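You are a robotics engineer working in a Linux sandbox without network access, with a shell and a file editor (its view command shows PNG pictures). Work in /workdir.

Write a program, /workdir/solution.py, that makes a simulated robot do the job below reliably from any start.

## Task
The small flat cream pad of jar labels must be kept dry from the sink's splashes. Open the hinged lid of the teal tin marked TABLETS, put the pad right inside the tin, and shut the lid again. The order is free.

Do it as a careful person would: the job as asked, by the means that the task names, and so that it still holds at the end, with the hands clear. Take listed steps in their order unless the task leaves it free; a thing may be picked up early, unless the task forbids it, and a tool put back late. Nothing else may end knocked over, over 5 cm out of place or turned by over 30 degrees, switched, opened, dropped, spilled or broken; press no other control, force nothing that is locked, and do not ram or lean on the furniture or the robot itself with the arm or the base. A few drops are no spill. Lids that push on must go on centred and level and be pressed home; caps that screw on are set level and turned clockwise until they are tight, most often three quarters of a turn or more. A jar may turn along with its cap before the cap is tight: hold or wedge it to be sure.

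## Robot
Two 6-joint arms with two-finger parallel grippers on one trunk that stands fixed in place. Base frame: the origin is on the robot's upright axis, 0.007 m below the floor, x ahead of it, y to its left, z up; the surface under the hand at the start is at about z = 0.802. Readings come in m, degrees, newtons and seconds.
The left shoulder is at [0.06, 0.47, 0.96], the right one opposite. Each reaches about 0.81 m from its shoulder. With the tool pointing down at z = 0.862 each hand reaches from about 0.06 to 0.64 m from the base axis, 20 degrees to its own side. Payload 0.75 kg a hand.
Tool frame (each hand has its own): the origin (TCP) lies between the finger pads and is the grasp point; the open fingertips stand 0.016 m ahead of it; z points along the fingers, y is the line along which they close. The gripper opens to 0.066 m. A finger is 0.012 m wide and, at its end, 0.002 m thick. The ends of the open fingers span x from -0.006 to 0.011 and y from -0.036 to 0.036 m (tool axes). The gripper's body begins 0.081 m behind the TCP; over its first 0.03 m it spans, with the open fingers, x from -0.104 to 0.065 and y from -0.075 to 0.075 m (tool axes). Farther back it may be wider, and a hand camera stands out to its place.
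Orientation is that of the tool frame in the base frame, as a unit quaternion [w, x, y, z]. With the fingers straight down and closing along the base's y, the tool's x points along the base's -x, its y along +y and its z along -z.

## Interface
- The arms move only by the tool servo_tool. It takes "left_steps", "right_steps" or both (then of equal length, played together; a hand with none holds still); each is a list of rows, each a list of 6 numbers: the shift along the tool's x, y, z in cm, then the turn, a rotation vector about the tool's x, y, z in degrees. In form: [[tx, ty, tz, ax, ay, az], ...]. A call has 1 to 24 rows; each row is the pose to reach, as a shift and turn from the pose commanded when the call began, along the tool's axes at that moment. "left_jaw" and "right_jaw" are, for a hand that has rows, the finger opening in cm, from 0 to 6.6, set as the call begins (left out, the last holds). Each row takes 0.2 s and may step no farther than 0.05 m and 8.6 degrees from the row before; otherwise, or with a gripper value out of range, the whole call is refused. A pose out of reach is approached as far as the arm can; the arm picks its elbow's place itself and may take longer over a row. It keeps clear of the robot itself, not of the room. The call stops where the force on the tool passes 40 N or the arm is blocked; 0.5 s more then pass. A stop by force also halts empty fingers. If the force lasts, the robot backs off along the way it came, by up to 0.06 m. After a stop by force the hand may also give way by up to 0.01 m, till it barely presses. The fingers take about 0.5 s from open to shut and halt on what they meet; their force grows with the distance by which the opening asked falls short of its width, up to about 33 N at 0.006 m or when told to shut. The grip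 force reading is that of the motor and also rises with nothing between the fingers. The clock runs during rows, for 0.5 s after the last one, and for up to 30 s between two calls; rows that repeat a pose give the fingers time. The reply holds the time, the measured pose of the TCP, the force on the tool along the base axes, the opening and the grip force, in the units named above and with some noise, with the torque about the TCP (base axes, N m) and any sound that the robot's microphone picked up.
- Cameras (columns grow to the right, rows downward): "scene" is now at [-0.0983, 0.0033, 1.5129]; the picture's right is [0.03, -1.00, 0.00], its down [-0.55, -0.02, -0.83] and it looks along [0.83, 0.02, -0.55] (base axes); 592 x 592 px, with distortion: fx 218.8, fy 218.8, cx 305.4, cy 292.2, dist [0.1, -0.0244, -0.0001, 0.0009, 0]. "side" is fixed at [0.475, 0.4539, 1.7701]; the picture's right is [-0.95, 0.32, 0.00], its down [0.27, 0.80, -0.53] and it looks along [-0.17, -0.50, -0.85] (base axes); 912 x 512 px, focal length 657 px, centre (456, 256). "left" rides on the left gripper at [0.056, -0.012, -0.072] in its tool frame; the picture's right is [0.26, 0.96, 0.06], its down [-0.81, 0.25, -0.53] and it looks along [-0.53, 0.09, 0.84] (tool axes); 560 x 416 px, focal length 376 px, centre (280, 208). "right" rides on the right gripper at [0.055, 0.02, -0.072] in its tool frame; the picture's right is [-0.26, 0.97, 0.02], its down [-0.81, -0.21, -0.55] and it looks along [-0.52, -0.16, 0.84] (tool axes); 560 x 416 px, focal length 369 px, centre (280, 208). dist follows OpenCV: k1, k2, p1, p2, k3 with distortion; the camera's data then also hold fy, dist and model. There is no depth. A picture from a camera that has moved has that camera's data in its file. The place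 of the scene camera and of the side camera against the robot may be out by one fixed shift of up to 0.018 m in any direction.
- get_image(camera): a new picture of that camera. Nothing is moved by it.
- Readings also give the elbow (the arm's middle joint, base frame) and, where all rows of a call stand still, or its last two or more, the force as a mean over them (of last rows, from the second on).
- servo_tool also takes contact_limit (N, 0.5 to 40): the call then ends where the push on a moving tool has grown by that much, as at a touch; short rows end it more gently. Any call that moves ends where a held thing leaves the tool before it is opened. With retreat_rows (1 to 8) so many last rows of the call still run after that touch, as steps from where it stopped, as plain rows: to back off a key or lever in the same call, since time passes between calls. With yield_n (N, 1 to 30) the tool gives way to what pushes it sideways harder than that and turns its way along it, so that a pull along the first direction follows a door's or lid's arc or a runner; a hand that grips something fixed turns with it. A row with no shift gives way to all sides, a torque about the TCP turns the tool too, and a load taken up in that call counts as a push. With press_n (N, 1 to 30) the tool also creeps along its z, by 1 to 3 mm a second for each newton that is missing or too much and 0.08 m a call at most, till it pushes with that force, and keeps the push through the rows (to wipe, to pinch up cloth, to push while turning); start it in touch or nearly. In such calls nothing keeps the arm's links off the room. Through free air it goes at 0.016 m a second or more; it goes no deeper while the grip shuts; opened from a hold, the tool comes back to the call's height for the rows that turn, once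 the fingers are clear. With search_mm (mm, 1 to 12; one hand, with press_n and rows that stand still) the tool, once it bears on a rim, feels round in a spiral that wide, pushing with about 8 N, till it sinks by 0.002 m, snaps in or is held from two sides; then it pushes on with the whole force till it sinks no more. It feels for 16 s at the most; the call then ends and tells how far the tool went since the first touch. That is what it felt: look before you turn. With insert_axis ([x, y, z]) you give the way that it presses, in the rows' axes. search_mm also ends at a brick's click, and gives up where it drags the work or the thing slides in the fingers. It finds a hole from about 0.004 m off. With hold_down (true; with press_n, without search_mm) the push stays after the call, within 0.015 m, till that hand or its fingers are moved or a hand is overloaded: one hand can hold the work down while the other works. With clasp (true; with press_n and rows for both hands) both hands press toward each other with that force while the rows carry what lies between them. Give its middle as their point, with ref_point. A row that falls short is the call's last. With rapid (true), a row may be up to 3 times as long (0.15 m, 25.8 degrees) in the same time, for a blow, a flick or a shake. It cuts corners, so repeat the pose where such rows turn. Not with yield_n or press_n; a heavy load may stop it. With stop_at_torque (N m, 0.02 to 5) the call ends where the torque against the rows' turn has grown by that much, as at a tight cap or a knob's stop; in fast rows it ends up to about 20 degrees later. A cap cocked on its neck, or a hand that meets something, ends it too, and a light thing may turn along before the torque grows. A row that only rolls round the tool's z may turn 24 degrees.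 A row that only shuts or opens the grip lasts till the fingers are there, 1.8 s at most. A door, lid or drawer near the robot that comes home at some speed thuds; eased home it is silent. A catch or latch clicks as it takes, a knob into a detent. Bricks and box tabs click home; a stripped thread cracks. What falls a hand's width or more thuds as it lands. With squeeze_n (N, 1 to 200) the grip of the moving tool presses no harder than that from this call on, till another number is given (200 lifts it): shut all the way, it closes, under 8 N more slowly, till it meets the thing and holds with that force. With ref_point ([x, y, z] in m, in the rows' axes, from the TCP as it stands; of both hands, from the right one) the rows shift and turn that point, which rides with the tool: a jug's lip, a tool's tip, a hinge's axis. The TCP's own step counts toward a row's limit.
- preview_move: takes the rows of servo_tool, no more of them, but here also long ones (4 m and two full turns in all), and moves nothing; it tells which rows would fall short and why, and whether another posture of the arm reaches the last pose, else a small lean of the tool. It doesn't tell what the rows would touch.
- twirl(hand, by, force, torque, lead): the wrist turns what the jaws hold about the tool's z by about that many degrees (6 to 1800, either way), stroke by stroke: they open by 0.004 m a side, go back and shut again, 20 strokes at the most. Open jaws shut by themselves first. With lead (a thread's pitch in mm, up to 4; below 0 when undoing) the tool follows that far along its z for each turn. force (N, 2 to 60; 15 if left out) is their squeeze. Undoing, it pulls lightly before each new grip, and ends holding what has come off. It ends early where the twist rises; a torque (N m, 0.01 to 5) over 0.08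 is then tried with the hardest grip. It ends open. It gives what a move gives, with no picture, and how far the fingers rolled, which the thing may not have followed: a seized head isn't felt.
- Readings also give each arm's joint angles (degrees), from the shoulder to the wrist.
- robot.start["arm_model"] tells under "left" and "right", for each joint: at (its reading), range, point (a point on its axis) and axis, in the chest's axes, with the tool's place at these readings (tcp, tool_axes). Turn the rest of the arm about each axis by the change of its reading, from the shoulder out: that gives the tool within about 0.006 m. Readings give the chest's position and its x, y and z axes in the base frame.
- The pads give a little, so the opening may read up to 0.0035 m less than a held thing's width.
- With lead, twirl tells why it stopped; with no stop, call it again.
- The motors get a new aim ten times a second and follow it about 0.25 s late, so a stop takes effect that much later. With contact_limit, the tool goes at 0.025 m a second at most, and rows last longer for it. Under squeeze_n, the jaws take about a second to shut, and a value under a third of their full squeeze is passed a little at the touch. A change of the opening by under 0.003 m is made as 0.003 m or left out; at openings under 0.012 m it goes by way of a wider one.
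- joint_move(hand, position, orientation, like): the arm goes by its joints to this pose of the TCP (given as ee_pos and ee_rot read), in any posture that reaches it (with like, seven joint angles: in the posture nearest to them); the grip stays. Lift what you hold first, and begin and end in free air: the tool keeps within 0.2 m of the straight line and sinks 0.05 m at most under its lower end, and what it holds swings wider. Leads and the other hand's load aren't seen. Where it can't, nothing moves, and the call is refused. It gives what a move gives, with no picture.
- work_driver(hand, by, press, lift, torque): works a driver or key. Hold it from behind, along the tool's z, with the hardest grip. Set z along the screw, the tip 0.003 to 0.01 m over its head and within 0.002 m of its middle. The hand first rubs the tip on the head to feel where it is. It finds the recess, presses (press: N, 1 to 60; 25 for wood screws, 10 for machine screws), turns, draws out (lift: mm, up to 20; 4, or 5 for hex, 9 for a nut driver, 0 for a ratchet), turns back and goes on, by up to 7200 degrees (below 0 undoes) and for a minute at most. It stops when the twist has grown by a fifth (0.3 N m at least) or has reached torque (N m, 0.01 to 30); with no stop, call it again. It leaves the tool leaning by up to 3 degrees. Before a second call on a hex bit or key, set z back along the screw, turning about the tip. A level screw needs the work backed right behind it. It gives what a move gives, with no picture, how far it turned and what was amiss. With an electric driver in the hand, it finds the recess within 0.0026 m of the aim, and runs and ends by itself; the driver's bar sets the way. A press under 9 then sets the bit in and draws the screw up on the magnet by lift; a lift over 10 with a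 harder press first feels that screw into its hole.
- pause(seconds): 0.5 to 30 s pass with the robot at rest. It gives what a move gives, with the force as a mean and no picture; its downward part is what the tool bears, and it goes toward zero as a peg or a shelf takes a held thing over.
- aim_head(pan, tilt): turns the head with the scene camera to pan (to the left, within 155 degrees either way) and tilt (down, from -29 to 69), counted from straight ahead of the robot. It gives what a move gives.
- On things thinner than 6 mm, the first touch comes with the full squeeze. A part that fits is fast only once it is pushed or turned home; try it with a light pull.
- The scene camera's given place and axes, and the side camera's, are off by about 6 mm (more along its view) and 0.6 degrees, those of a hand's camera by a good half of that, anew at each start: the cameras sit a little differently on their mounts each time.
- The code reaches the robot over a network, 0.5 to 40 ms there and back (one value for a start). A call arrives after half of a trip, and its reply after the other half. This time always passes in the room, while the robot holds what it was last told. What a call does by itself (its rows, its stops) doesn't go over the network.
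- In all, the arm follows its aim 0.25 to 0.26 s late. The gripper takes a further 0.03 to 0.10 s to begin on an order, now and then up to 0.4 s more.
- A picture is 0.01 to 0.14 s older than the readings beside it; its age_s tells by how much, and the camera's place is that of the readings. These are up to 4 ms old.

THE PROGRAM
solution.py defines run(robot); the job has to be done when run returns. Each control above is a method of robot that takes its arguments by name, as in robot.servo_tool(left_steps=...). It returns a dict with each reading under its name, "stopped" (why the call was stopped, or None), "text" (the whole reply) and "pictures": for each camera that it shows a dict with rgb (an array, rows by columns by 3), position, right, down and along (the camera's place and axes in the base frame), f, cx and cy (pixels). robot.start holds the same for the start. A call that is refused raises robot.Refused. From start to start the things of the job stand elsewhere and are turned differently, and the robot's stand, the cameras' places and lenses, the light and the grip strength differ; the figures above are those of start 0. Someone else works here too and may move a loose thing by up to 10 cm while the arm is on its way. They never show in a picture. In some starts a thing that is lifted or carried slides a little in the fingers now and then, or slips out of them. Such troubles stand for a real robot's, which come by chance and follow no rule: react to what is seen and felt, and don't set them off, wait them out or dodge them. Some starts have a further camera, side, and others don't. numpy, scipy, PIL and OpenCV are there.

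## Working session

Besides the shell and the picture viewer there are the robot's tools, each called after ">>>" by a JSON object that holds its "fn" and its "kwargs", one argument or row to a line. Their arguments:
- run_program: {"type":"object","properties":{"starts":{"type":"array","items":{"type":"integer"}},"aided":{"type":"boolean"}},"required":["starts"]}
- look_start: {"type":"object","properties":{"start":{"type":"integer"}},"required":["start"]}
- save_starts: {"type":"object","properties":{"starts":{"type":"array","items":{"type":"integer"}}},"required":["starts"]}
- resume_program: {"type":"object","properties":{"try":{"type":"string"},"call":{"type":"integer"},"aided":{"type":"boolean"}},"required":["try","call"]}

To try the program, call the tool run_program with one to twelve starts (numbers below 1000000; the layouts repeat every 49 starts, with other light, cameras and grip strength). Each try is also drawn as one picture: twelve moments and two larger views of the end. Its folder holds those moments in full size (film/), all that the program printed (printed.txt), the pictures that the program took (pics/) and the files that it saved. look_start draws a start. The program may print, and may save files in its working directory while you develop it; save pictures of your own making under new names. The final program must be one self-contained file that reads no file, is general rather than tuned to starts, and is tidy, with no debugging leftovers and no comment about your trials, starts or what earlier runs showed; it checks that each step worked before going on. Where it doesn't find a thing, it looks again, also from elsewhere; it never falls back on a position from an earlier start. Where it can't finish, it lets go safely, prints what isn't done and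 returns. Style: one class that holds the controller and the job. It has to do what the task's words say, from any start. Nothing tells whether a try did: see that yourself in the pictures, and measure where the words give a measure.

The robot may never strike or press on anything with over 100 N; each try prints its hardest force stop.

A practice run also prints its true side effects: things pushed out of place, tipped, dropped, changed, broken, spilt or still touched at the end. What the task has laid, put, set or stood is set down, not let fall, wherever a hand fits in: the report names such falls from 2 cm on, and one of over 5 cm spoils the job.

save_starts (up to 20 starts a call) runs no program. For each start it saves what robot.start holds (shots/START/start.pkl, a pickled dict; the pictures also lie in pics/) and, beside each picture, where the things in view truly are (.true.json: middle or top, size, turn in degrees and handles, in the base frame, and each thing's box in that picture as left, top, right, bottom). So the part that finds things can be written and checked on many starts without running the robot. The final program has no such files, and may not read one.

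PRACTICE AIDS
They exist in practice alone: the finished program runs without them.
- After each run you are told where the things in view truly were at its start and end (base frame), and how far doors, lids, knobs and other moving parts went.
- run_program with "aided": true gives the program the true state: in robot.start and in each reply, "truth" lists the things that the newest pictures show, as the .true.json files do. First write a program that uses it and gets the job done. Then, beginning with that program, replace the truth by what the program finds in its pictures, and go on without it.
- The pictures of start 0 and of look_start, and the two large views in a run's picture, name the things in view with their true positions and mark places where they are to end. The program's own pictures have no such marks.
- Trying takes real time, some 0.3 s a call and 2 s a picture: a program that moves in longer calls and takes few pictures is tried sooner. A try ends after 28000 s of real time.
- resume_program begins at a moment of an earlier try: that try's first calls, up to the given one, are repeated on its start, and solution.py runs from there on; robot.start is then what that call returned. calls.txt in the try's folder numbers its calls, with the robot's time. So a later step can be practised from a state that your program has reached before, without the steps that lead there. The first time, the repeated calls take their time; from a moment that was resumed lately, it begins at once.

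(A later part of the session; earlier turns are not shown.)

View /workdir/v/a.png

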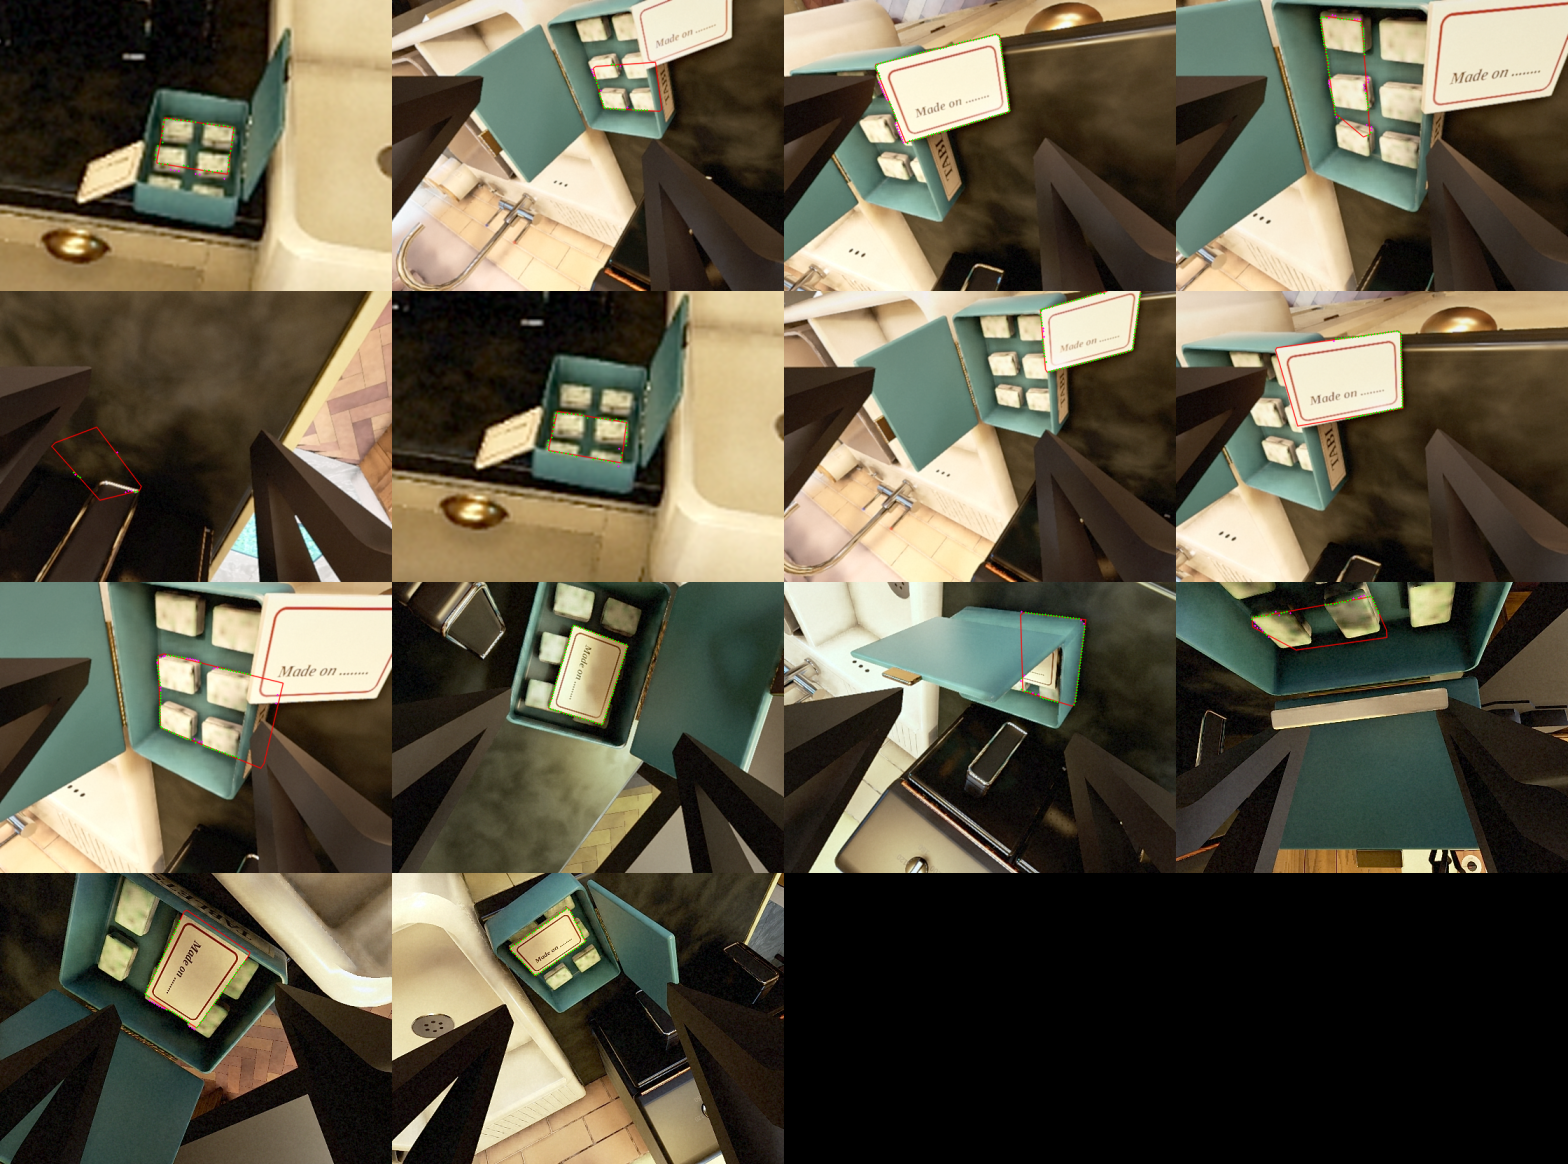

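```bash
cd /workdir && wc -l src/*.py tools/dev.py && cat src/a_head.py src/b_arm.py
```

```text
  302 src/a_head.py
  167 src/b_arm.py
  359 src/c_vision.py
  147 src/d_plan.py
  304 src/e_lid.py
  135 src/f_pad.py
  104 src/g_job.py
   65 tools/dev.py
 1583 total
"""Open the TABLETS tin, lay the pad of jar labels in it and shut the lid.

Lengths are in metres and angles in radians. Frames are 4 x 4 matrices in the
base frame; the helpers work on whole arrays of them.
"""
from contextlib import suppress
from itertools import product

import cv2
import numpy as np
from scipy.spatial.transform import Rotation

DEG = np.pi / 180
HANDS = ("left", "right")
SIDE = {"left": 1, "right": -1}
OTHER = {"left": "right", "right": "left"}
UP = np.array([0.0, 0.0, 1.0])

UPPER_ARM, FOREARM, HAND_LENGTH, ARM_CRANK = 0.30594, 0.3, 0.1998, 11.31 * DEG
JOINT_LOW = np.array([-100, -60, 36, -168, 15, -168]) * DEG
JOINT_HIGH = np.array([100, 78, 160, 168, 122, 168]) * DEG
JOINT_DRIFT = np.array([0.6, 0.7, 0.8, 1.2, 1.2, 1.5]) * DEG
JOINT_STIFFNESS = np.array([185, 230, 380, 42, 150, 15])
JAW_OPEN, JAW_LOOSE, FINGERTIP = 0.066, 0.062, 0.016
SQUEEZE, CLAMP_FORCE = 12, 9

TIN_DEPTH, TIN_WIDTH, TIN_HEIGHT, TIN_WALL = 0.110, 0.150, 0.050, 0.003
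HINGE = (-0.057, 0.0, 0.051)
LID_EDGE, TAB_END, TAB_WIDTH, LID_THICKNESS = 0.113, 0.126, 0.030, 0.005
TAB_OVERHANG = HINGE[0] + TAB_END - TIN_DEPTH / 2
LID_AJAR, LID_OPEN = 2.5 * DEG, 98 * DEG
TABLETS_TOP, CLAMP_HEIGHT = 0.019, 0.040
PAD_SIZE = np.array([0.080, 0.055, 0.006])
GRASP_RANGE = np.array([1, 1.0, 0.028])
LAYING_RANGE = np.array([0.02, 0.04, np.pi, 0.42, 0.5, 1])
# The bounds of the counter, the sink, the tap, the fryer and its handles, from between its dials.
ROOM = [((-0.6, -2, -1), (1, 1, 0)),
        ((-0.36, -2, 0), (0.3, -0.255, 0.03)),
        ((-0.04, -0.86, 0), (0.3, -0.47, 0.5)),
        ((-0.022, -0.185, 0), (0.28, 0.185, 0.305)),
        ((-0.087, -0.101, 0.04), (0, -0.074, 0.14)),
        ((-0.087, 0.074, 0.04), (0, 0.101, 0.14))]
# What may stand between a camera and the tin: the sink's rim and the fryer's handles.
SCREENS = [((-0.29, -0.3, 0), (-0.03, -0.266, 0.029)), *ROOM[4:]]
# Where the tin has room to turn, and where it stands before the sink's rim.
TURNING_SPOT, RIM_SPOT = (-0.19, -0.15), (-0.19, -0.209)
TRUNK = (-0.4, -0.3, 0), (0.05, 0.3, 1.7)

# Places in the vector of estimates: joint offsets, camera mounts, the counter's
# height, the lid's angle, each thing's x, y and yaw, and the pad's height, pitch and roll.
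OFFSETS = {"left": slice(0, 6), "right": slice(6, 12)}
MOUNT = {"left": slice(12, 18), "right": slice(18, 24), "scene": slice(24, 30)}
COUNTER, LID = 30, 31
PLACE = {"tin": slice(32, 35), "pad": slice(35, 38), "fryer": slice(38, 41)}
POISE, UNKNOWNS = slice(41, 44), 44
FLAT, TILTED = (0.0001, 0.001, 0.001), (0.004, 0.08, 0.08)


def columns(array):
    """An array split along its last axis."""
    return np.moveaxis(array, -1, 0)


def turn(axis, angle):
    """Frames turned about the x, y or z axis (0, 1, 2)."""
    angle = np.asarray(angle, float)
    i, j = (axis + 1) % 3, (axis + 2) % 3
    frame = np.tile(np.eye(4), angle.shape + (1, 1))
    frame[..., i, i] = frame[..., j, j] = np.cos(angle)
    frame[..., j, i], frame[..., i, j] = np.sin(angle), -np.sin(angle)
    return frame


def shift(x=0.0, y=0.0, z=0.0):
    """Frames shifted by x, y and z."""
    offset = np.stack(np.broadcast_arrays(x, y, z), -1)
    frame = np.tile(np.eye(4), offset.shape[:-1] + (1, 1))
    frame[..., :3, 3] = offset
    return frame


def carry(frame, points):
    """Points given in a frame, in that frame's parent."""
    return points @ np.swapaxes(frame[..., :3, :3], -1, -2) + frame[..., None, :3, 3]


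def distance(a, b):
    """The shift and the angle between frames."""
    trace = (a[..., :3, :3] * b[..., :3, :3]).sum((-1, -2))
    return (np.linalg.norm(a[..., :3, 3] - b[..., :3, 3], axis=-1),
            np.arccos(np.clip((trace - 1) / 2, -1, 1)))


def placing(frame):
    """The x, y and yaw of frames."""
    return frame[..., 0, 3], frame[..., 1, 3], np.arctan2(frame[..., 1, 0], frame[..., 0, 0])


def pointing(heading, tilt, roll=0.0):
    """A tool that points down, tilted towards a heading and rolled about itself."""
    return turn(2, heading) @ turn(1, np.pi - tilt) @ turn(2, roll)


def shoulder(hand):
    return np.array([0.06, 0.47 * SIDE[hand], 0.96])


def forearm(hand, q):
    """The frame at the wrist, with z along the forearm."""
    return (shift(*shoulder(hand)) @ turn(2, q[..., 0]) @ turn(1, q[..., 1])
            @ shift(z=UPPER_ARM) @ turn(1, q[..., 2]) @ shift(z=FOREARM))


def forward(hand, q):
    """The tool's frame at these joint angles."""
    return (forearm(hand, q) @ turn(2, q[..., 3]) @ turn(1, q[..., 4])
            @ turn(2, q[..., 5]) @ shift(z=HAND_LENGTH))


def inverse(hand, tool):
    """The joint angles for a tool frame; out of reach, the elbow comes out straight."""
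    x, y, z = columns(tool[..., :3, 3] - tool[..., :3, 2] * HAND_LENGTH - shoulder(hand))
    cosine = (x * x + y * y + z * z - UPPER_ARM ** 2 - FOREARM ** 2) / (2 * UPPER_ARM * FOREARM)
    elbow = np.arccos(np.clip(cosine, -1, 1))
    lean = (np.arctan2(np.hypot(x, y), z)
            - np.arctan2(FOREARM * np.sin(elbow), UPPER_ARM + FOREARM * np.cos(elbow)))
    waist = np.arctan2(y, x)
    m = turn(1, -lean - elbow) @ turn(2, -waist) @ tool
    return np.stack([waist, lean, elbow, np.arctan2(m[..., 1, 2], m[..., 0, 2]),
                     np.arccos(np.clip(m[..., 2, 2], -1, 1)),
                     np.arctan2(m[..., 2, 1], -m[..., 2, 0])], -1)


def home(hand):
    """Joint angles that keep an arm clear of the counter and out of the head's view of it."""
    return inverse(hand, shift(0.25, 0.45 * SIDE[hand], 1.16) @ pointing(0, 0))


def deflection(q, point, force):
    """How far the joints' aim must lead them for a point of the tool to exert a force."""
    places = carry(forward("left", q + 1e-5 * np.eye(7, 6)), point[None])[:, 0]
    return (places[:6] - places[6]) @ force / 1e-5 / JOINT_STIFFNESS


def subdivide(path, step, angle):
    """A joint path of one or both arms with rows added, so that the tools' steps keep within the limits."""
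    rows = [path[0]]
    for a, b in zip(path, path[1:]):
        fine = forward("left", np.linspace(a, b, 13))
        moved, turned = distance(fine[:-1], fine[1:])
        count = 12 * max(moved.max() / step, turned.max() / angle, np.abs(b - a).max() / 18 / angle)
        rows.extend(np.linspace(a, b, int(count) + 2)[1:])
    return np.array(rows)


def slab(x0, x1, y, levels, radius=0.0):
    """The corners of a rounded block; levels are pairs of a height and an inset."""
    angle = np.linspace(0, np.pi / 2, 4 if radius > 0.003 else 2)
    return np.array([[cx + sx * (radius - inset) * np.cos(a),
                      sy * (y - radius + (radius - inset) * np.sin(a)), z]
                     for z, inset in levels for cx, sx in ((x0 + radius, -1), (x1 - radius, 1))
                     for sy in (-1, 1) for a in (angle if radius else [0])])


BODY_CORNERS = slab(-TIN_DEPTH / 2, TIN_DEPTH / 2, TIN_WIDTH / 2,
                    [(0, 0.002), (0.002, 0), (TIN_HEIGHT, 0)], 0.007)
LID_CORNERS = slab(0.001, LID_EDGE, TIN_WIDTH / 2 + 0.001,
                   [(-0.0005, 0.0015), (0.001, 0), (0.0038, 0), (0.0053, 0.0015)], 0.002)
TAB_CORNERS = slab(LID_EDGE - 0.001, TAB_END, TAB_WIDTH / 2,
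                   [(0.001, 0.001), (0.002, 0), (0.0035, 0), (0.0045, 0.001)], 0.0015)
LABEL_CORNERS = slab(TIN_DEPTH / 2, TIN_DEPTH / 2 + 0.0007, 0.060, [(0.008, 0), (0.034, 0)])
ROD_CORNERS = slab(-0.002, 0.0015, 0.045, [(-0.0015, 0.001), (-0.0005, 0), (0.001, 0), (0.002, 0.001)], 0.001)
COUNTER_CORNERS = slab(-0.274, 0.33, 0.228, [(-0.03, 0), (0, 0)]) - [0, 0.034, 0]
FRYER_CORNERS = np.vstack([slab(-0.021, 0.28, 0.185, [(0, 0), (0.2, 0)], 0.015),
                           slab(0.019, 0.28, 0.185, [(0.292, 0), (0.305, 0.012)], 0.015)])
PAD_CORNERS = slab(-PAD_SIZE[0] / 2, PAD_SIZE[0] / 2, PAD_SIZE[1] / 2, [(0, 0), (PAD_SIZE[2], 0)])
# A finger's cross-sections at its tip, in its middle and at its root; y counts from its pad.
FINGER = np.array([[[-1.6, 0.4, 16], [-1.5, 1.0, 16], [8.4, 2.0, 16], [8.4, 0.5, 16]],
                   [[-14.5, 3.9, -20], [-12, 17, -20], [15.5, 17.8, -20], [18.5, 2.7, -20]],
                   [[-31, 6, -66], [-28, 29, -66], [28, 29, -66], [31, 6, -66]]]) / 1000
FINGER_PAD = np.linspace(*np.linspace(FINGER[:2, 0], FINGER[:2, 3], 5, axis=1), 48).reshape(-1, 3)


def fingers(jaw, sections=3):
    """The corners of both fingers in the tool's frame."""
    corners = FINGER[:sections].reshape(-1, 3) + [0, jaw / 2, 0]
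    return [corners, corners * [1, -1, 1]]


def lowest(points, axis=2):
    """The point that lies least far along an axis."""
    return np.take_along_axis(points, points[..., axis].argmin(-1)[..., None, None], -2)[..., 0, :]


def mirrored(points, side):
    """A finger's points on the tool's positive or negative side."""
    return points * np.stack(np.broadcast_arrays(1, side, 1), -1)[..., None, :]


def standing(tool):
    """Tools shifted so that the fingertips' lowest corners lie either side of the origin."""
    return shift(*columns(-lowest(carry(tool, FINGER[0] * [1, 0, 1])))) @ tool


def grid(xs, ys, zs, radius):
    """Balls (x, y, z, radius) on a grid given in millimetres."""
    return np.array([[x, y, z, radius] for x in xs for y in ys for z in zs]) / 1000


def finger_balls():
    """Points all over one finger, closer together towards its tip."""
    heights = np.array([16, 13, 10, 6, 2, -3, -9, -16, -24, -33, -43, -54, -66]) / 1000
    corners = np.array([[[np.interp(z, FINGER[::-1, 0, 2], FINGER[::-1, corner, axis])
                          for axis in range(3)] for corner in range(4)] for z in heights])
    middles = (corners + np.roll(corners, 1, 1))[:, 1::2] / 2
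    points = np.concatenate([corners, middles], 1).reshape(-1, 3)
    return np.c_[points, 0.06 * (0.006 - points[:, 2]).clip(0)]


FINGER_BALLS = finger_balls()
HAND_BALLS = np.vstack([
    grid((-17, 5, 27), (-67, -45, -22, 0, 22, 45, 67), (-89, -112), 15),
    grid((-96, -76, -56, -38), (-14, 14), (-94, -114, -134), 15),
    grid((-60, -30), (0,), (-150,), 26),
    grid((54,), (-14, 20), (-78, -96), 21),
    grid((0,), (0,), (-135, -165, -200), 44)])
FOREARM_BALLS = grid((0,), (0,), range(-40, -301, -40), 42)
PAD_BALLS = grid((-36, -18, 18, 36), (-23, 0, 23), (3,), 6)


def arm_balls(hand, q, jaw, pad=None):
    """The centres and radii of balls that cover the fingers, the hand, a held pad and the forearm."""
    finger = FINGER_BALLS + [0, jaw / 2, 0, 0]
    balls = np.vstack([finger, finger * [1, -1, 1, 1], HAND_BALLS])
    if pad is not None:
        balls = np.vstack([balls, np.c_[carry(pad, PAD_BALLS[:, :3]), PAD_BALLS[:, 3]]])
    return (np.concatenate([carry(forward(hand, q), balls[:, :3]),
                            carry(forearm(hand, q), FOREARM_BALLS[:, :3])], -2),
            np.r_[balls[:, 3], FOREARM_BALLS[:, 3]])


def block(frame, low, high):
    """A box with these bounds in a frame, as its own frame and half its size."""
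    low, high = np.array(low), np.array(high)
    return frame @ shift(*(low + high) / 2), (high - low) / 2


def box_corners(box):
    return carry(box[0], slab(-1, 1, 1, [(-1, 0), (1, 0)]) * box[1])


def gap(points, box):
    """The distance of points from a box, negative inside it."""
    into, half = np.float32(np.linalg.inv(box[0]))[..., :3, :], np.float32(box[1])
    local = into[..., :3] @ np.swapaxes(np.float32(points), -1, -2) + into[..., 3:]
    outside = np.abs(local) - half[:, None]
    return np.sqrt((np.maximum(outside, 0) ** 2).sum(-2)) + np.minimum(outside.max(-2), 0)


def clearance(balls, boxes):
    """The least distance between balls and boxes."""
    centres, radii = map(np.float32, balls)
    return np.min([(gap(centres, box) - radii).min(-1) for box in boxes], 0)


def apart(balls, others):
    """The least distance between two sets of balls, from every other one of them."""
    (a, radii), (b, other_radii) = ((np.float32(c[..., ::2, :]), r[::2]) for c, r in (balls, others))
    squares = (a ** 2).sum(-1)[..., None] + (b ** 2).sum(-1) - 2 * a @ b.T
    return ((np.sqrt(squares.clip(0)) - np.float32(other_radii)).min(-1) - radii).min(-1)


def under_lid(points):
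    """How far points in the lid's frame lie within the outline of the lid and its tab."""
    x, y = points[..., 0], np.abs(points[..., 1])
    return np.maximum(np.minimum(LID_EDGE - x, TIN_WIDTH / 2 - y), np.minimum(TAB_END - x, TAB_WIDTH / 2 - y))


def ease(q):
    """How far joint angles are within their limits."""
    return np.minimum(q - JOINT_LOW, JOINT_HIGH - q).min(-1)


def forgotten(doubt, index, spread):
    """A covariance in which some unknowns are known only to the given spread."""
    doubt, index = doubt.copy(), np.r_[index]
    doubt[index] = doubt[:, index] = 0
    doubt[index, index] = np.square(spread)
    return doubt


def sample(image, pixels):
    """An image's values at fractional pixels; NaN outside it."""
    grid = pixels.reshape(len(pixels), -1, 2).astype(np.float32)
    values = cv2.remap(image, grid, None, cv2.INTER_LINEAR, borderValue=(np.nan,) * 4)
    return values.reshape(pixels.shape[:-1] + image.shape[2:])


class Trouble(Exception):
    """A step didn't work."""


class LabelsIntoTin:
    """The arms' controller, the estimate of the scene and the job."""

    def __init__(self, robot):
        self.robot = robot
        self.reading = robot.start
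        self.random = np.random.default_rng(0)
        self.seen = set()
        self.tin_place = None
        self.front_votes = 0
        self.stiff = self.pad_inside = self.shut = False
        self.dbg = {}  # DEV
        self.held = {}
        self.pushing = {}

        self.x = np.zeros(UNKNOWNS)
        spread = np.full(UNKNOWNS, 0.01)
        for hand in HANDS:
            spread[OFFSETS[hand]] = np.array([1.2, 1.2, 1.5, 2, 2, 3.5]) * DEG
            spread[MOUNT[hand]] = [0.004] * 3 + [0.35 * DEG] * 3
        spread[MOUNT["scene"]] = [0.008] * 3 + [0.6 * DEG] * 3
        self.x[COUNTER] = 0.91
        self.P = np.diag(spread ** 2)

        self.bracket = {hand: np.linalg.inv(self.read_tool(hand))
                        @ self.camera_frame(robot.start["pictures"][hand]) for hand in HANDS}
        self.lead = {hand: np.zeros(6) for hand in HANDS}
        self.friction = {hand: np.ones(6) for hand in HANDS}
        self.friction_doubt = {hand: np.tile(np.diag([DEG ** 2, 0.1]), (6, 1, 1)) for hand in HANDS}
        self.command = {hand: self.read_joints(hand) - self.dead_band(self.read_joints(hand))[0]
                        for hand in HANDS}

    # ---------------------------------------------------------------- arms

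    def read_tool(self, hand):
        """The tool's frame as the motors read it."""
        angles = np.delete(self.reading[f"{hand}_joint angles"], 2) * DEG
        angles[[0, 3, 5]] *= -SIDE[hand]
        tool = forward(hand, angles + [0, ARM_CRANK, -ARM_CRANK, 0, 0, 0])
        tool[:3, 3] = self.reading[f"{hand}_ee_pos"]
        return tool

    def read_joints(self, hand):
        return inverse(hand, self.read_tool(hand))

    def joints(self, hand):
        """Where the joints truly are, as far as the cameras have shown."""
        return self.read_joints(hand) + self.x[OFFSETS[hand]]

    def tool(self, hand):
        return forward(hand, self.joints(hand))

    def jaw(self, hand):
        return self.reading[f"{hand}_gripper_width"]

    @staticmethod
    def dead_band(q):
        """How far each joint sags off its command, and half the play that friction leaves it."""
        reach = UPPER_ARM * np.sin(q[1]) + FOREARM * np.sin(q[1] + q[2])
        return (np.array([0, 4.8 * (reach - 0.22), 0, 0, 0, 0]) * DEG,
                np.array([0.15, 0.2 + 2.1 * reach, 0.45, 0.3, 0.12, 0.12]) * DEG)

    def learn_friction(self, hand, travel):
        """Correct each joint's believed command and friction by where a free move ended."""
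        q = self.read_joints(hand)
        sag, play = self.dead_band(q)
        lag = play * self.lead[hand]
        surprise = q - (self.command[hand] + sag - self.friction[hand] * lag)
        change = np.zeros((6, 2))
        for j, doubt in enumerate(self.friction_doubt[hand]):
            doubt[0, 0] += DEG ** 2 * (0.002 + min(travel, 0.5))
            slope = np.array([1, -lag[j]])
            noise = 0.07 * DEG + 2 * play[j] * (abs(self.lead[hand][j]) < 1)
            gain = doubt @ slope / (slope @ doubt @ slope + noise ** 2)
            change[j] = gain * surprise[j]
            doubt -= np.outer(gain, slope @ doubt)
        self.command[hand] = self.command[hand] + change[:, 0]
        self.friction[hand] = np.clip(self.friction[hand] + change[:, 1], 0.3, 2)

    def lose_command(self, hand):
        """After the robot has changed its command by itself, take the measured pose for it."""
        self.command[hand] = self.read_joints(hand)
        self.lead[hand] = np.zeros(6)
        self.friction_doubt[hand][:, 0, 0] += (3 * DEG) ** 2
        self.pushing.pop(hand, None)

    def aim(self, hand):
        """Where a move begins: at the arm's pose or, while it pushes, at its last goal."""
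        return self.pushing.get(hand, self.read_joints(hand)) + self.x[OFFSETS[hand]]

    def commands(self, hand, path, moving):
        """The commands that make up for the joints' sag, and for their friction if they are to move."""
        path = path - self.x[OFFSETS[hand]]
        commands = [self.command[hand]]
        for before, q in zip(path, path[1:]):
            self.lead[hand] = moving * np.clip(self.lead[hand] + (q - before) / (0.04 * DEG), -1, 1)
            sag, play = self.dead_band(q)
            commands.append(q - sag + self.friction[hand] * play * self.lead[hand])
        return commands

    def drive(self, goals, step=0.035, free=True, steady=None, **options):
        """Move each hand named in goals through its true joint angles. False if the move was stopped."""
        starts = {hand: self.tool(hand) for hand in goals}
        path = subdivide(np.stack([[self.aim(hand), *goals[hand]] for hand in goals], 1),
                         step, min(6 * DEG, 250 * DEG * step))
        commands = np.stack([self.commands(hand, path[:, i], hand != steady) for i, hand in enumerate(goals)], 1)
        done = self.send(list(goals), subdivide(commands, 0.048, 8.3 * DEG)[1:], **options)

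        for hand, start in starts.items():
            moved, turned = distance(start, self.tool(hand))
            travel = moved + 0.2 * turned
            self.loosen(OFFSETS[hand], JOINT_DRIFT * np.sqrt(min(travel + 0.01, 0.5)))
            self.pushing.pop(hand, None)
            if done and free:
                self.learn_friction(hand, travel)
            elif done:
                self.pushing[hand] = goals[hand][-1] - self.x[OFFSETS[hand]]
        return done

    def send(self, hands, commands, jaws=None, **options):
        """Play joint commands (rows by hands) through servo_tool."""
        options.update({f"{hand}_jaw": round(100 * jaw, 2) for hand, jaw in (jaws or {}).items()})
        for first in range(0, len(commands), 24):
            for hand, chunk in zip(hands, np.swapaxes(commands[first:first + 24], 0, 1)):
                steps = np.linalg.inv(forward(hand, self.command[hand])) @ forward(hand, chunk)
                turns = Rotation.from_matrix(steps[:, :3, :3]).as_rotvec(degrees=True)
                options[f"{hand}_steps"] = np.c_[100 * steps[:, :3, 3], turns].tolist()
                self.command[hand] = chunk[-1]
            self.reading = self.robot.servo_tool(**options)
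            if self.reading["stopped"]:
                for hand in hands:
                    self.lose_command(hand)
                return False
        return True

    def grip(self, hand, jaw, rows=3, **options):
        """Set the fingers' opening with the arm at rest."""
        self.send([hand], np.tile(self.command[hand], (rows, 1, 1)), {hand: jaw}, **options)

    def straight(self, hand, goal):
        """The joint path that takes the tool straight to a frame."""
        start = forward(hand, self.aim(hand))
        count = int(distance(start, goal)[0] / 0.02) + 1
        tools = forward(hand, np.linspace(self.aim(hand), inverse(hand, goal), count + 1)[1:])
        tools[:, :3, 3] = np.linspace(start[:3, 3], goal[:3, 3], count + 1)[1:]
        return inverse(hand, tools)

    def line(self, hand, goal, step=0.01, **options):
        return self.drive({hand: self.straight(hand, goal)}, step, **options)

    def withdraw(self, goals):
        """Move tools straight off what they touch, also if that sets off a stop."""
        for _ in range(3):
            paths = {hand: self.straight(hand, goal) for hand, goal in goals.items()}
            rows = min(map(len, paths.values()))
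            if self.drive({hand: path[-rows:] for hand, path in paths.items()}, 0.01):
                return
        raise Trouble("an arm is held up")

    def settle(self, hand, goal, tolerance=0.001):
        """Correct the tool's pose until it is on the goal; gives the distance left."""
        for _ in range(4):
            moved, turned = distance(self.tool(hand), goal)
            if moved < tolerance and turned < 10 * tolerance or not self.line(hand, goal):
                break
        return distance(self.tool(hand), goal)[0]
```

```bash
cd /workdir && cat src/c_vision.py
```

```text
    # ---------------------------------------------------------------- seeing

    @staticmethod
    def camera_frame(picture):
        frame = np.eye(4)
        frame[:3] = np.transpose([picture[key] for key in ("right", "down", "along", "position")])
        return frame

    def take(self, camera):
        """A new picture, with the state of the hand that took it."""
        view = dict(self.robot.get_image(camera=camera)["pictures"][camera], camera=camera)
        if camera in HANDS:
            view.update(joints=self.read_joints(camera), jaw=self.jaw(camera))
        return view

    def view_tool(self, view, x):
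        return forward(view["camera"], view["joints"] + x[OFFSETS[view["camera"]]])

    def eye(self, view, x):
        """The true frame of the camera."""
        camera = view["camera"]
        error = shift(*x[MOUNT[camera]][:3])
        error[:3, :3] = Rotation.from_rotvec(x[MOUNT[camera]][3:]).as_matrix()
        if camera in HANDS:
            return self.view_tool(view, x) @ self.bracket[camera] @ error
        return self.camera_frame(view) @ error

    def project(self, view, x, points):
        """The pixels of points, and their depths."""
        local = carry(np.linalg.inv(self.eye(view, x)), points)
        depth = np.maximum(local[:, 2:], 0.005)
        plane = local[:, :2] / depth
        if view.get("dist") is not None:
            k1, k2 = view["dist"][:2]
            r2 = np.minimum((plane ** 2).sum(1, keepdims=True), 3)
            plane = plane * (1 + k1 * r2 + k2 * r2 ** 2)
        focal = [view["f"], view.get("fy") or view["f"]]
        return plane * focal + [view["cx"], view["cy"]], depth[:, 0]

    def frame(self, thing, x=None):
        """The frame in the middle of a thing's underside."""
        x = self.x if x is None else x
        px, py, yaw = columns(x[..., PLACE[thing]])
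        frame = shift(px, py, x[..., COUNTER]) @ turn(2, yaw)
        height, pitch, roll = columns(x[..., POISE])
        return frame @ shift(z=height) @ turn(1, pitch) @ turn(0, roll) if thing == "pad" else frame

    def lid_frame(self, angle, x=None):
        return self.frame("tin", x) @ shift(*HINGE) @ turn(1, -np.asarray(angle))

    def parts(self, thing, view, x):
        """The corners of each convex part of a thing."""
        if thing == "fingers":
            return [carry(self.view_tool(view, x), part) for part in fingers(view["jaw"], 2)]
        frame = self.frame(thing, x)
        if thing == "fryer":
            return [carry(frame, COUNTER_CORNERS), carry(frame, FRYER_CORNERS)]
        if thing == "pad":
            return [carry(frame, PAD_CORNERS)]
        lid = self.lid_frame(x[..., LID], x)
        return [carry(frame, BODY_CORNERS), carry(lid, LID_CORNERS), carry(lid, TAB_CORNERS),
                carry(frame, LABEL_CORNERS), carry(lid, ROD_CORNERS)]

    def features(self, thing, view, x):
        """The parts that show: each with its kind of likeness and the parts that may cover it."""
        if thing == "pad":
            return [(0, 0, [])]
        if thing != "tin":
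            return [(0, 0, [1]), (1, 0, [0])]
        eye = (np.linalg.inv(self.frame("tin", x)) @ self.eye(view, x))[:3, 3]
        features = [(0, 0, [1, 2]), (1, 0, [0, 2]), (2, 1, [])]
        if eye[0] > TIN_DEPTH / 2 + 0.15 * np.linalg.norm(eye):
            features.append((3, 2, [1, 2]))
        if eye[0] < HINGE[0] - eye[2] * max(0.15, np.sin(x[LID] - 1)) and view["camera"] in HANDS:
            features.append((4, 1, []))
        return features

    def screens(self, thing, view, x):
        """The boxes that stand between the camera and a thing."""
        boxes = {"pad": self.open_tin(), "tin": [block(self.frame("fryer"), *bounds) for bounds in SCREENS]}
        rays = np.linspace(self.parts(thing, view, x)[0], self.eye(view, x)[:3, 3], 200)[8:].reshape(-1, 3)
        return [box for box in boxes.get(thing, []) if gap(rays, box).min() < 0.001]

    def hidden(self, view, screens):
        """The pixels that the arms, a held pad and some boxes cover."""
        mask = np.zeros(view["rgb"].shape[:2], np.uint8)
        covers = [box_corners(box) for box in screens]
        if view["camera"] in HANDS:
            covers += [carry(self.view_tool(view, self.x), part) for part in fingers(view["jaw"])]
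        covers += [carry(self.tool(hand) @ pad, 1.1 * PAD_CORNERS) for hand, pad in self.held.items()]
        for corners in covers:
            pixels, depth = self.project(view, self.x, corners)
            if depth.max() > 0.01:
                cv2.fillConvexPoly(mask, cv2.convexHull(pixels.clip(-4000, 4000).astype(np.int32)), 1)
        for hand in set(HANDS) - {view["camera"]}:
            centres, radii = arm_balls(hand, self.joints(hand), self.jaw(hand))
            for pixel, depth, radius in zip(*self.project(view, self.x, centres), radii):
                if depth > radius + 0.02:
                    cv2.circle(mask, tuple(pixel.astype(int)), int(view["f"] * (radius + 0.004) / depth), 1, -1)
        return cv2.dilate(mask, np.ones((11, 11) if view["camera"] in HANDS else (3, 3))) > 0

    def likeness(self, thing, view, screens):
        """Images that step down by about one where a part of the thing ends; NaN where it is hidden."""
        smooth = cv2.GaussianBlur(view["rgb"].astype(np.float32), (0, 0), 0.7)
        red, green, blue = columns(smooth)
        cyan = 0.6 * green + 0.4 * blue
        teal = np.clip((cyan - red) / (cyan + red + 25), -0.04, 0.2) / 0.1
        brass = np.clip((red - blue) / (red + blue + 20), -0.1, 1) / 0.25
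        cream = np.log(red + 20) / 0.6
        dark = -np.log(red + green + blue + 30) / 0.5
        likeness = np.dstack({"tin": [teal, brass, cream], "pad": [cream] * 3}.get(thing, [dark] * 3))
        if thing != "fingers":
            likeness[self.hidden(view, screens)] = np.nan
        return likeness

    def outline(self, thing, view, x):
        """Points on the parts' outlines: weights of the corners, pixels, outward normals and kinds."""
        parts = self.parts(thing, view, x)
        pixels, depth = self.project(view, x, np.vstack(parts))
        first = np.cumsum([0] + [len(part) for part in parts])
        hulls = [a + cv2.convexHull(pixels[a:b].astype(np.float32), returnPoints=False).ravel()
                 for a, b in zip(first, first[1:])]
        sides = [pixels[np.roll(hull, -1)] - pixels[hull] for hull in hulls]
        lengths = [np.hypot(*side.T) + 1e-9 for side in sides]
        outward = [side[:, ::-1] * [1, -1] / length[:, None] for side, length in zip(sides, lengths)]
        spacing = 4 if view["camera"] in HANDS or thing == "fryer" else 1.5
        found = []
        for part, kind, covers in self.features(thing, view, x):
            counts = np.minimum(lengths[part] / spacing + 0.4, 80).astype(int)
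            side = np.repeat(np.arange(len(counts)), counts)
            along = np.concatenate([(np.arange(count) + 0.5) / count for count in counts])
            a, b = hulls[part][side], np.roll(hulls[part], -1)[side]
            points, normals = pixels[a] + along[:, None] * sides[part][side], outward[part][side]
            keep = np.minimum(depth[a], depth[b]) > 0.01
            if thing == "fingers":
                keep &= np.minimum(a % 8, b % 8) < 4
            for other in covers:
                beyond = (points + 0.5 * spacing * normals)[:, None] - pixels[hulls[other]]
                keep &= (beyond * outward[other]).sum(-1).max(1) > 0.3 * spacing
            share = (along * depth[a] / (along * depth[a] + (1 - along) * depth[b]))[:, None]
            weights = (1 - share) * np.eye(len(pixels))[a] + share * np.eye(len(pixels))[b]
            found.append((weights[keep], points[keep], normals[keep], np.full(keep.sum(), kind)))
        return [np.concatenate(column) for column in zip(*found)]

    def slopes(self, thing, view, x, weights):
        """How the outline's pixels move with each unknown."""
        def pixels(state):
            return self.project(view, state, weights @ np.vstack(self.parts(thing, view, state)))[0]

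        camera = view["camera"]
        used = np.r_[MOUNT[camera], OFFSETS.get(camera, slice(0, 0)), COUNTER, POISE if thing == "pad" else LID,
                     PLACE.get(thing, slice(0, 0))]
        slopes, points = np.zeros((len(weights), 2, UNKNOWNS)), pixels(x)
        for i in used:
            slopes[:, :, i] = (pixels(x + 1e-5 * np.eye(UNKNOWNS)[i]) - points) / 1e-5
        return slopes

    def coarse_match(self, likeness, points, normals, kinds, slopes, doubt):
        """The likely change of the unknowns that lays the outline best on the picture."""
        values, vectors = np.linalg.eigh(doubt)
        root = vectors * np.sqrt(values.clip(0))
        _, sizes, modes = np.linalg.svd((slopes @ root).reshape(-1, UNKNOWNS), full_matrices=False)
        basis = root @ modes[:7].T
        motion = np.float32(slopes @ basis).reshape(-1, basis.shape[1])
        blur = np.clip(sizes[0] / np.sqrt(len(points)) / 4, 0.8, 9)
        best = np.zeros((1, basis.shape[1]), np.float32)
        for spread in (1.4, 0.6, 0.35, 0.2, 0.1):
            smooth = cv2.GaussianBlur(likeness, (0, 0), blur / 2)
            trials = best[self.random.integers(len(best), size=1000)]
            trials[20:] += spread * self.random.normal(size=trials[20:].shape)
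            moved = points + (trials @ motion.T).reshape(len(trials), -1, 2)
            steps = sample(smooth, moved - blur * normals) - sample(smooth, moved + blur * normals)
            steps = np.nan_to_num(steps[:, np.arange(len(points)), kinds]).clip(-1, 1)
            best = trials[np.argsort(0.002 * (trials ** 2).sum(1) - steps.mean(1))[:6]]
            blur = max(0.8, 0.7 * blur)
        return basis @ best[0]

    @staticmethod
    def edges(colour, likeness, points, normals, kinds, reach):
        """The way along each normal to the thing's edge, and how clear that edge is."""
        way, rows = np.arange(-reach - 3, reach + 3.1, 0.5), np.arange(len(points))
        across = normals[:, None, None, ::-1] * [1, -1] * np.array([[-1], [0], [1]])
        grid = points[:, None, None] + way[:, None, None] * normals[:, None, None] + across
        colours, likes = sample(colour, grid).mean(2), sample(likeness, grid).mean(2)[rows, :, kinds]
        contrast = np.nan_to_num(np.linalg.norm(colours[:, 8:-4] - colours[:, 4:-8], axis=-1))
        score = contrast * np.nan_to_num(likes[:, :-12] - likes[:, 12:]).clip(0, 1)
        peak = score[:, 1:-1].argmax(1) + 1
        a, b, c = (contrast[rows, peak + k] for k in (-1, 0, 1))
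        fraction = np.clip(0.5 * (a - c) / np.minimum(a - 2 * b + c, -1e-6), -1, 1)
        strength = score[rows, peak]
        return way[6:-6][peak] + 0.5 * fraction, np.minimum(strength / 20, 1) * (strength > 3)

    def match(self, thing, view, prior, doubt):
        """Fit the thing's outline to a picture: the share that fits, the estimate and its doubt."""
        likeness, colour = self.likeness(thing, view, self.screens(thing, view, prior)), view["rgb"].astype(np.float32)
        if thing in ("fingers", "tin"):
            colour = 16 * np.sqrt(colour + (4 if thing == "fingers" else 20))
        x, information = prior.copy(), np.linalg.inv(doubt)
        for reach in (0, 8, 5, 3, 3) if view["camera"] in HANDS else (0, 2, 2, 1.5):
            outline = self.outline(thing, view, x)
            seen = np.isfinite(sample(likeness, outline[1])[:, 0]) if len(outline[1]) else np.zeros(0)
            if seen.sum() < 16:
                return 0.0, prior, doubt
            weights, points, normals, kinds = (column[seen] for column in outline)
            slopes = self.slopes(thing, view, x, weights)
            if not reach:
                few = slice(None, None, len(points) // 100 + 1)
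                x += self.coarse_match(likeness, points[few], normals[few], kinds[few], slopes[few], doubt)
                continue
            gaps, clarity = self.edges(colour, likeness, points, normals, kinds, reach)
            slope = np.einsum("na,nak->nk", normals, slopes)
            scale, change = max(0.75, reach / 3), np.zeros(UNKNOWNS)
            for _ in range(5):
                miss = (gaps - slope @ change) / scale
                weight = (0.02 if thing == "fryer" else 0.15) * clarity / (1 + miss ** 2) / scale ** 2
                total = information + slope.T @ (weight[:, None] * slope)
                change = np.linalg.solve(total, slope.T @ (weight * gaps) - information @ (x - prior))
            x += change
        self.dbg[x.tobytes()] = (thing, view, x, points, points + gaps[:, None] * normals, miss, clarity)  # DEV
        share = np.mean((np.abs(miss) < 1.6) * np.minimum(3 * clarity, 1))
        if thing == "tin" and self.front_votes + self.front_agrees(view, x) < 0:
            share /= 2
        return share, x, np.linalg.inv(total)

    def front_agrees(self, view, x):
        """Whether the label shows on the tin's front and not on its back: 1 or -1, and 0 if neither is in sight."""
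        eye = (np.linalg.inv(self.frame("tin", x)) @ self.eye(view, x))[:3, 3]
        if abs(eye[0]) < TIN_DEPTH / 2 + 0.25 * np.linalg.norm(eye):
            return 0
        side = np.sign(eye[0])
        spots = grid([side * 500 * TIN_DEPTH], range(-50, 51, 5), (15, 21, 29, 42), 0)[:, :3]
        red = np.where(self.hidden(view, self.screens("tin", view, x)), np.nan, view["rgb"][..., 0] + np.float32(8))
        red = sample(red, self.project(view, x, carry(self.frame("tin", x), spots))[0]).reshape(-1, 4)
        red = red[np.isfinite(red).all(1)]
        if len(red) < 10:
            return 0
        return side * np.sign(np.median(red[:, :3].max(1) / red[:, 3]) - 1.65)

    def observe(self, thing, view, needed, guesses=None):
        """Take over the best fit of a thing if enough of its outline is there; gives that share."""
        fits = []
        for guess in guesses or [(self.x, self.P)] * 3:
            fits.append(self.match(thing, view, *guess))
            if fits[-1][0] > (0.95 if guesses and thing == "tin" else 0.85):
                break
        share, x, doubt = max(fits, key=lambda fit: fit[0])
        self.note('observe', thing, view["camera"], share, x, [round(float(f[0]), 2) for f in fits])  # DEV
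        if share >= needed:
            self.x, self.P = x, doubt
            self.front_votes += thing == "tin" and self.front_agrees(view, x)
        return share

    def search(self, thing, view, frame, low, high, screens=()):
        """The unknowns and their doubt with the thing where its hull fits best, within bounds in a frame.

        The bounds are those of x, y, yaw and a slope: the lid's angle, the pad's pitch or, if negative, its roll.
        """
        size = {"fryer": 0.02, "tin": 0.007, "pad": 0.005}[thing] * view["f"]
        blur = max(1.2, size / np.linalg.norm((self.eye(view, self.x) - frame)[:3, 3]))
        likeness = cv2.GaussianBlur(self.likeness(thing, view, screens)[..., 0], (0, 0), blur / 2)
        directions = turn(2, np.arange(24) * np.pi / 12)[:, :2, 0]

        def unknowns(p):
            px, py, yaw, slope = p.T
            x = np.tile(self.x, (len(p), 1))
            x[:, PLACE[thing]] = np.transpose(placing(frame @ shift(px, py) @ turn(2, yaw)))
            if thing == "tin":
                x[:, LID] = slope
            if thing == "pad":
                tilts = np.c_[slope, -slope].clip(0)
                x[:, POISE] = np.c_[frame[2, 3] - self.x[COUNTER] + np.sin(tilts) @ PAD_SIZE[:2] / 2, tilts]
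            return x

        def rate(p):
            corners = np.concatenate(self.parts(thing, view, unknowns(p))[:2], 1)
            pixels = self.project(view, self.x, corners.reshape(-1, 3))[0].reshape(len(p), -1, 2)
            hull = np.take_along_axis(pixels, (pixels @ directions.T).argmax(1)[..., None], 1)
            sides = np.roll(hull, -1, 1) - hull
            lengths = np.linalg.norm(sides, axis=-1, keepdims=True) + 1e-6
            points = hull[:, :, None] + sides[:, :, None] * np.linspace(0.1, 0.9, 5)[:, None]
            out = blur * (sides[..., ::-1] * [1, -1] / lengths)[:, :, None]
            steps = sum(np.nan_to_num(sample(likeness, points - k * out) - sample(likeness, points + k * out))
                        .clip(-2, 2) for k in (1, 3))
            return (steps * lengths).mean(2).sum(1) / lengths.sum((1, 2))

        doubt = forgotten(self.P, PLACE[thing], [0.012, 0.012, 0.08])
        if thing == "tin":
            doubt = forgotten(doubt, LID, 0.15)
        if thing == "pad":
            doubt = forgotten(doubt, POISE, TILTED if low[3] < high[3] else FLAT)
        return unknowns(self.best(rate, low, high, 3000)[1][None])[0], doubt

    def loosen(self, index, spread):
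        """Allow for a change of some unknowns."""
        index = np.r_[index]
        self.P[index, index] += np.square(spread)

    def suppose(self, thing, frame):
        """Take a thing to be at about this frame."""
        self.x[PLACE[thing]] = placing(frame)
        self.loosen(PLACE[thing], [0.004, 0.004, 3 * DEG])
        if thing == "pad":
            self.x[POISE] = frame[2, 3] - self.x[COUNTER], -np.arcsin(frame[2, 0]), np.arctan2(*frame[2, 1:3])
            self.P = forgotten(self.P, POISE, TILTED if self.x[POISE][0] > 0.002 else FLAT)

    def guesses(self, thing, view):
        """Search a picture for a thing anew, in each way that it may stand or lie."""
        counter, tin = self.frame("fryer"), self.frame("tin")
        if thing == "fryer":
            yield from [self.search(thing, view, shift(z=self.x[COUNTER]), (0.4, -0.3, -1, 0), (0.9, 0.5, 1, 0))] * 2
        elif thing == "tin":
            yaw, swing = placing(np.linalg.inv(counter) @ tin)[2], np.pi / (2 if self.front_votes > 0 else 1)
            for low, high in ((0.35, 1.75), (0, 0.35)):
                x, doubt = self.search(thing, view, counter, (-0.28, -0.24, yaw - swing, low),
                                       (-0.05, 0.2, yaw + swing, high))
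                yield x, doubt
            if self.front_votes < 1:
                yield x + np.pi * np.eye(UNKNOWNS)[PLACE[thing]][2], doubt
        else:
            yield self.search(thing, view, counter, (-0.28, -0.24, 0, 0), (-0.03, 0.2, np.pi, 0), self.tin())
            if self.x[LID] > 60 * DEG:
                for low, high in ((0, 0), (0, 0.9), (-0.9, 0)):
                    yield self.search(thing, view, tin @ shift(z=TABLETS_TOP), (-0.055, -0.075, -np.pi, low),
                                      (0.055, 0.075, np.pi, high))
            for level, low, high in ((0, 0.3, 1.2), (0, -1.3, -0.3), (TIN_HEIGHT, -0.1, 0.1)):
                yield self.search(thing, view, tin @ shift(z=level), (-0.1, -0.12, -np.pi, low),
                                  (0.1, 0.12, np.pi, high))

    def locate(self, thing, view):
        """Find a thing where it was or, if that fits clearly better, elsewhere. False if it isn't found."""
        needed, anew = {"fryer": (0.4, 0.4), "tin": (0.42, 0.52), "pad": (0.6, 0.7)}[thing]
        share = thing in self.seen and self.observe(thing, view, needed)
        anew = max(anew, share + 0.12)
        if share < 0.8 and self.observe(thing, view, anew, self.guesses(thing, view)) >= anew:
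            self.seen.add(thing)
            return True
        return share >= needed

    def look(self, hand, thing):
        """Refine the estimates by a close picture, if that can show enough of the thing."""
        view = self.take(hand)
        points = self.outline(thing, view, self.x)[1]
        shown = len(points) and np.isfinite(sample(self.likeness(thing, view), points)[:, 0]).sum()
        if shown > 60 and self.observe(thing, view, 0.45) < 0.45 and thing == "pad":
            raise Trouble(f"the {thing} isn't where it was seen")

    def inspect(self, hand, thing, near=None):
        """Look at all of a thing with a hand's camera; near are the joint angles of a move planned for it."""
        for _ in range(3):
            self.travel(hand, self.viewpoint(hand, thing, self.joints(hand) if near is None else near), 0.035)
            before = self.frame(thing)
            if not self.locate(thing, self.take(hand)):
                break
            moved, turned = distance(before, self.frame(thing))
            if moved < 0.015 and (turned < 8 * DEG or near is None):
                return
            if near is not None:
                break
        raise Trouble(f"the {thing} isn't where it was seen")
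```

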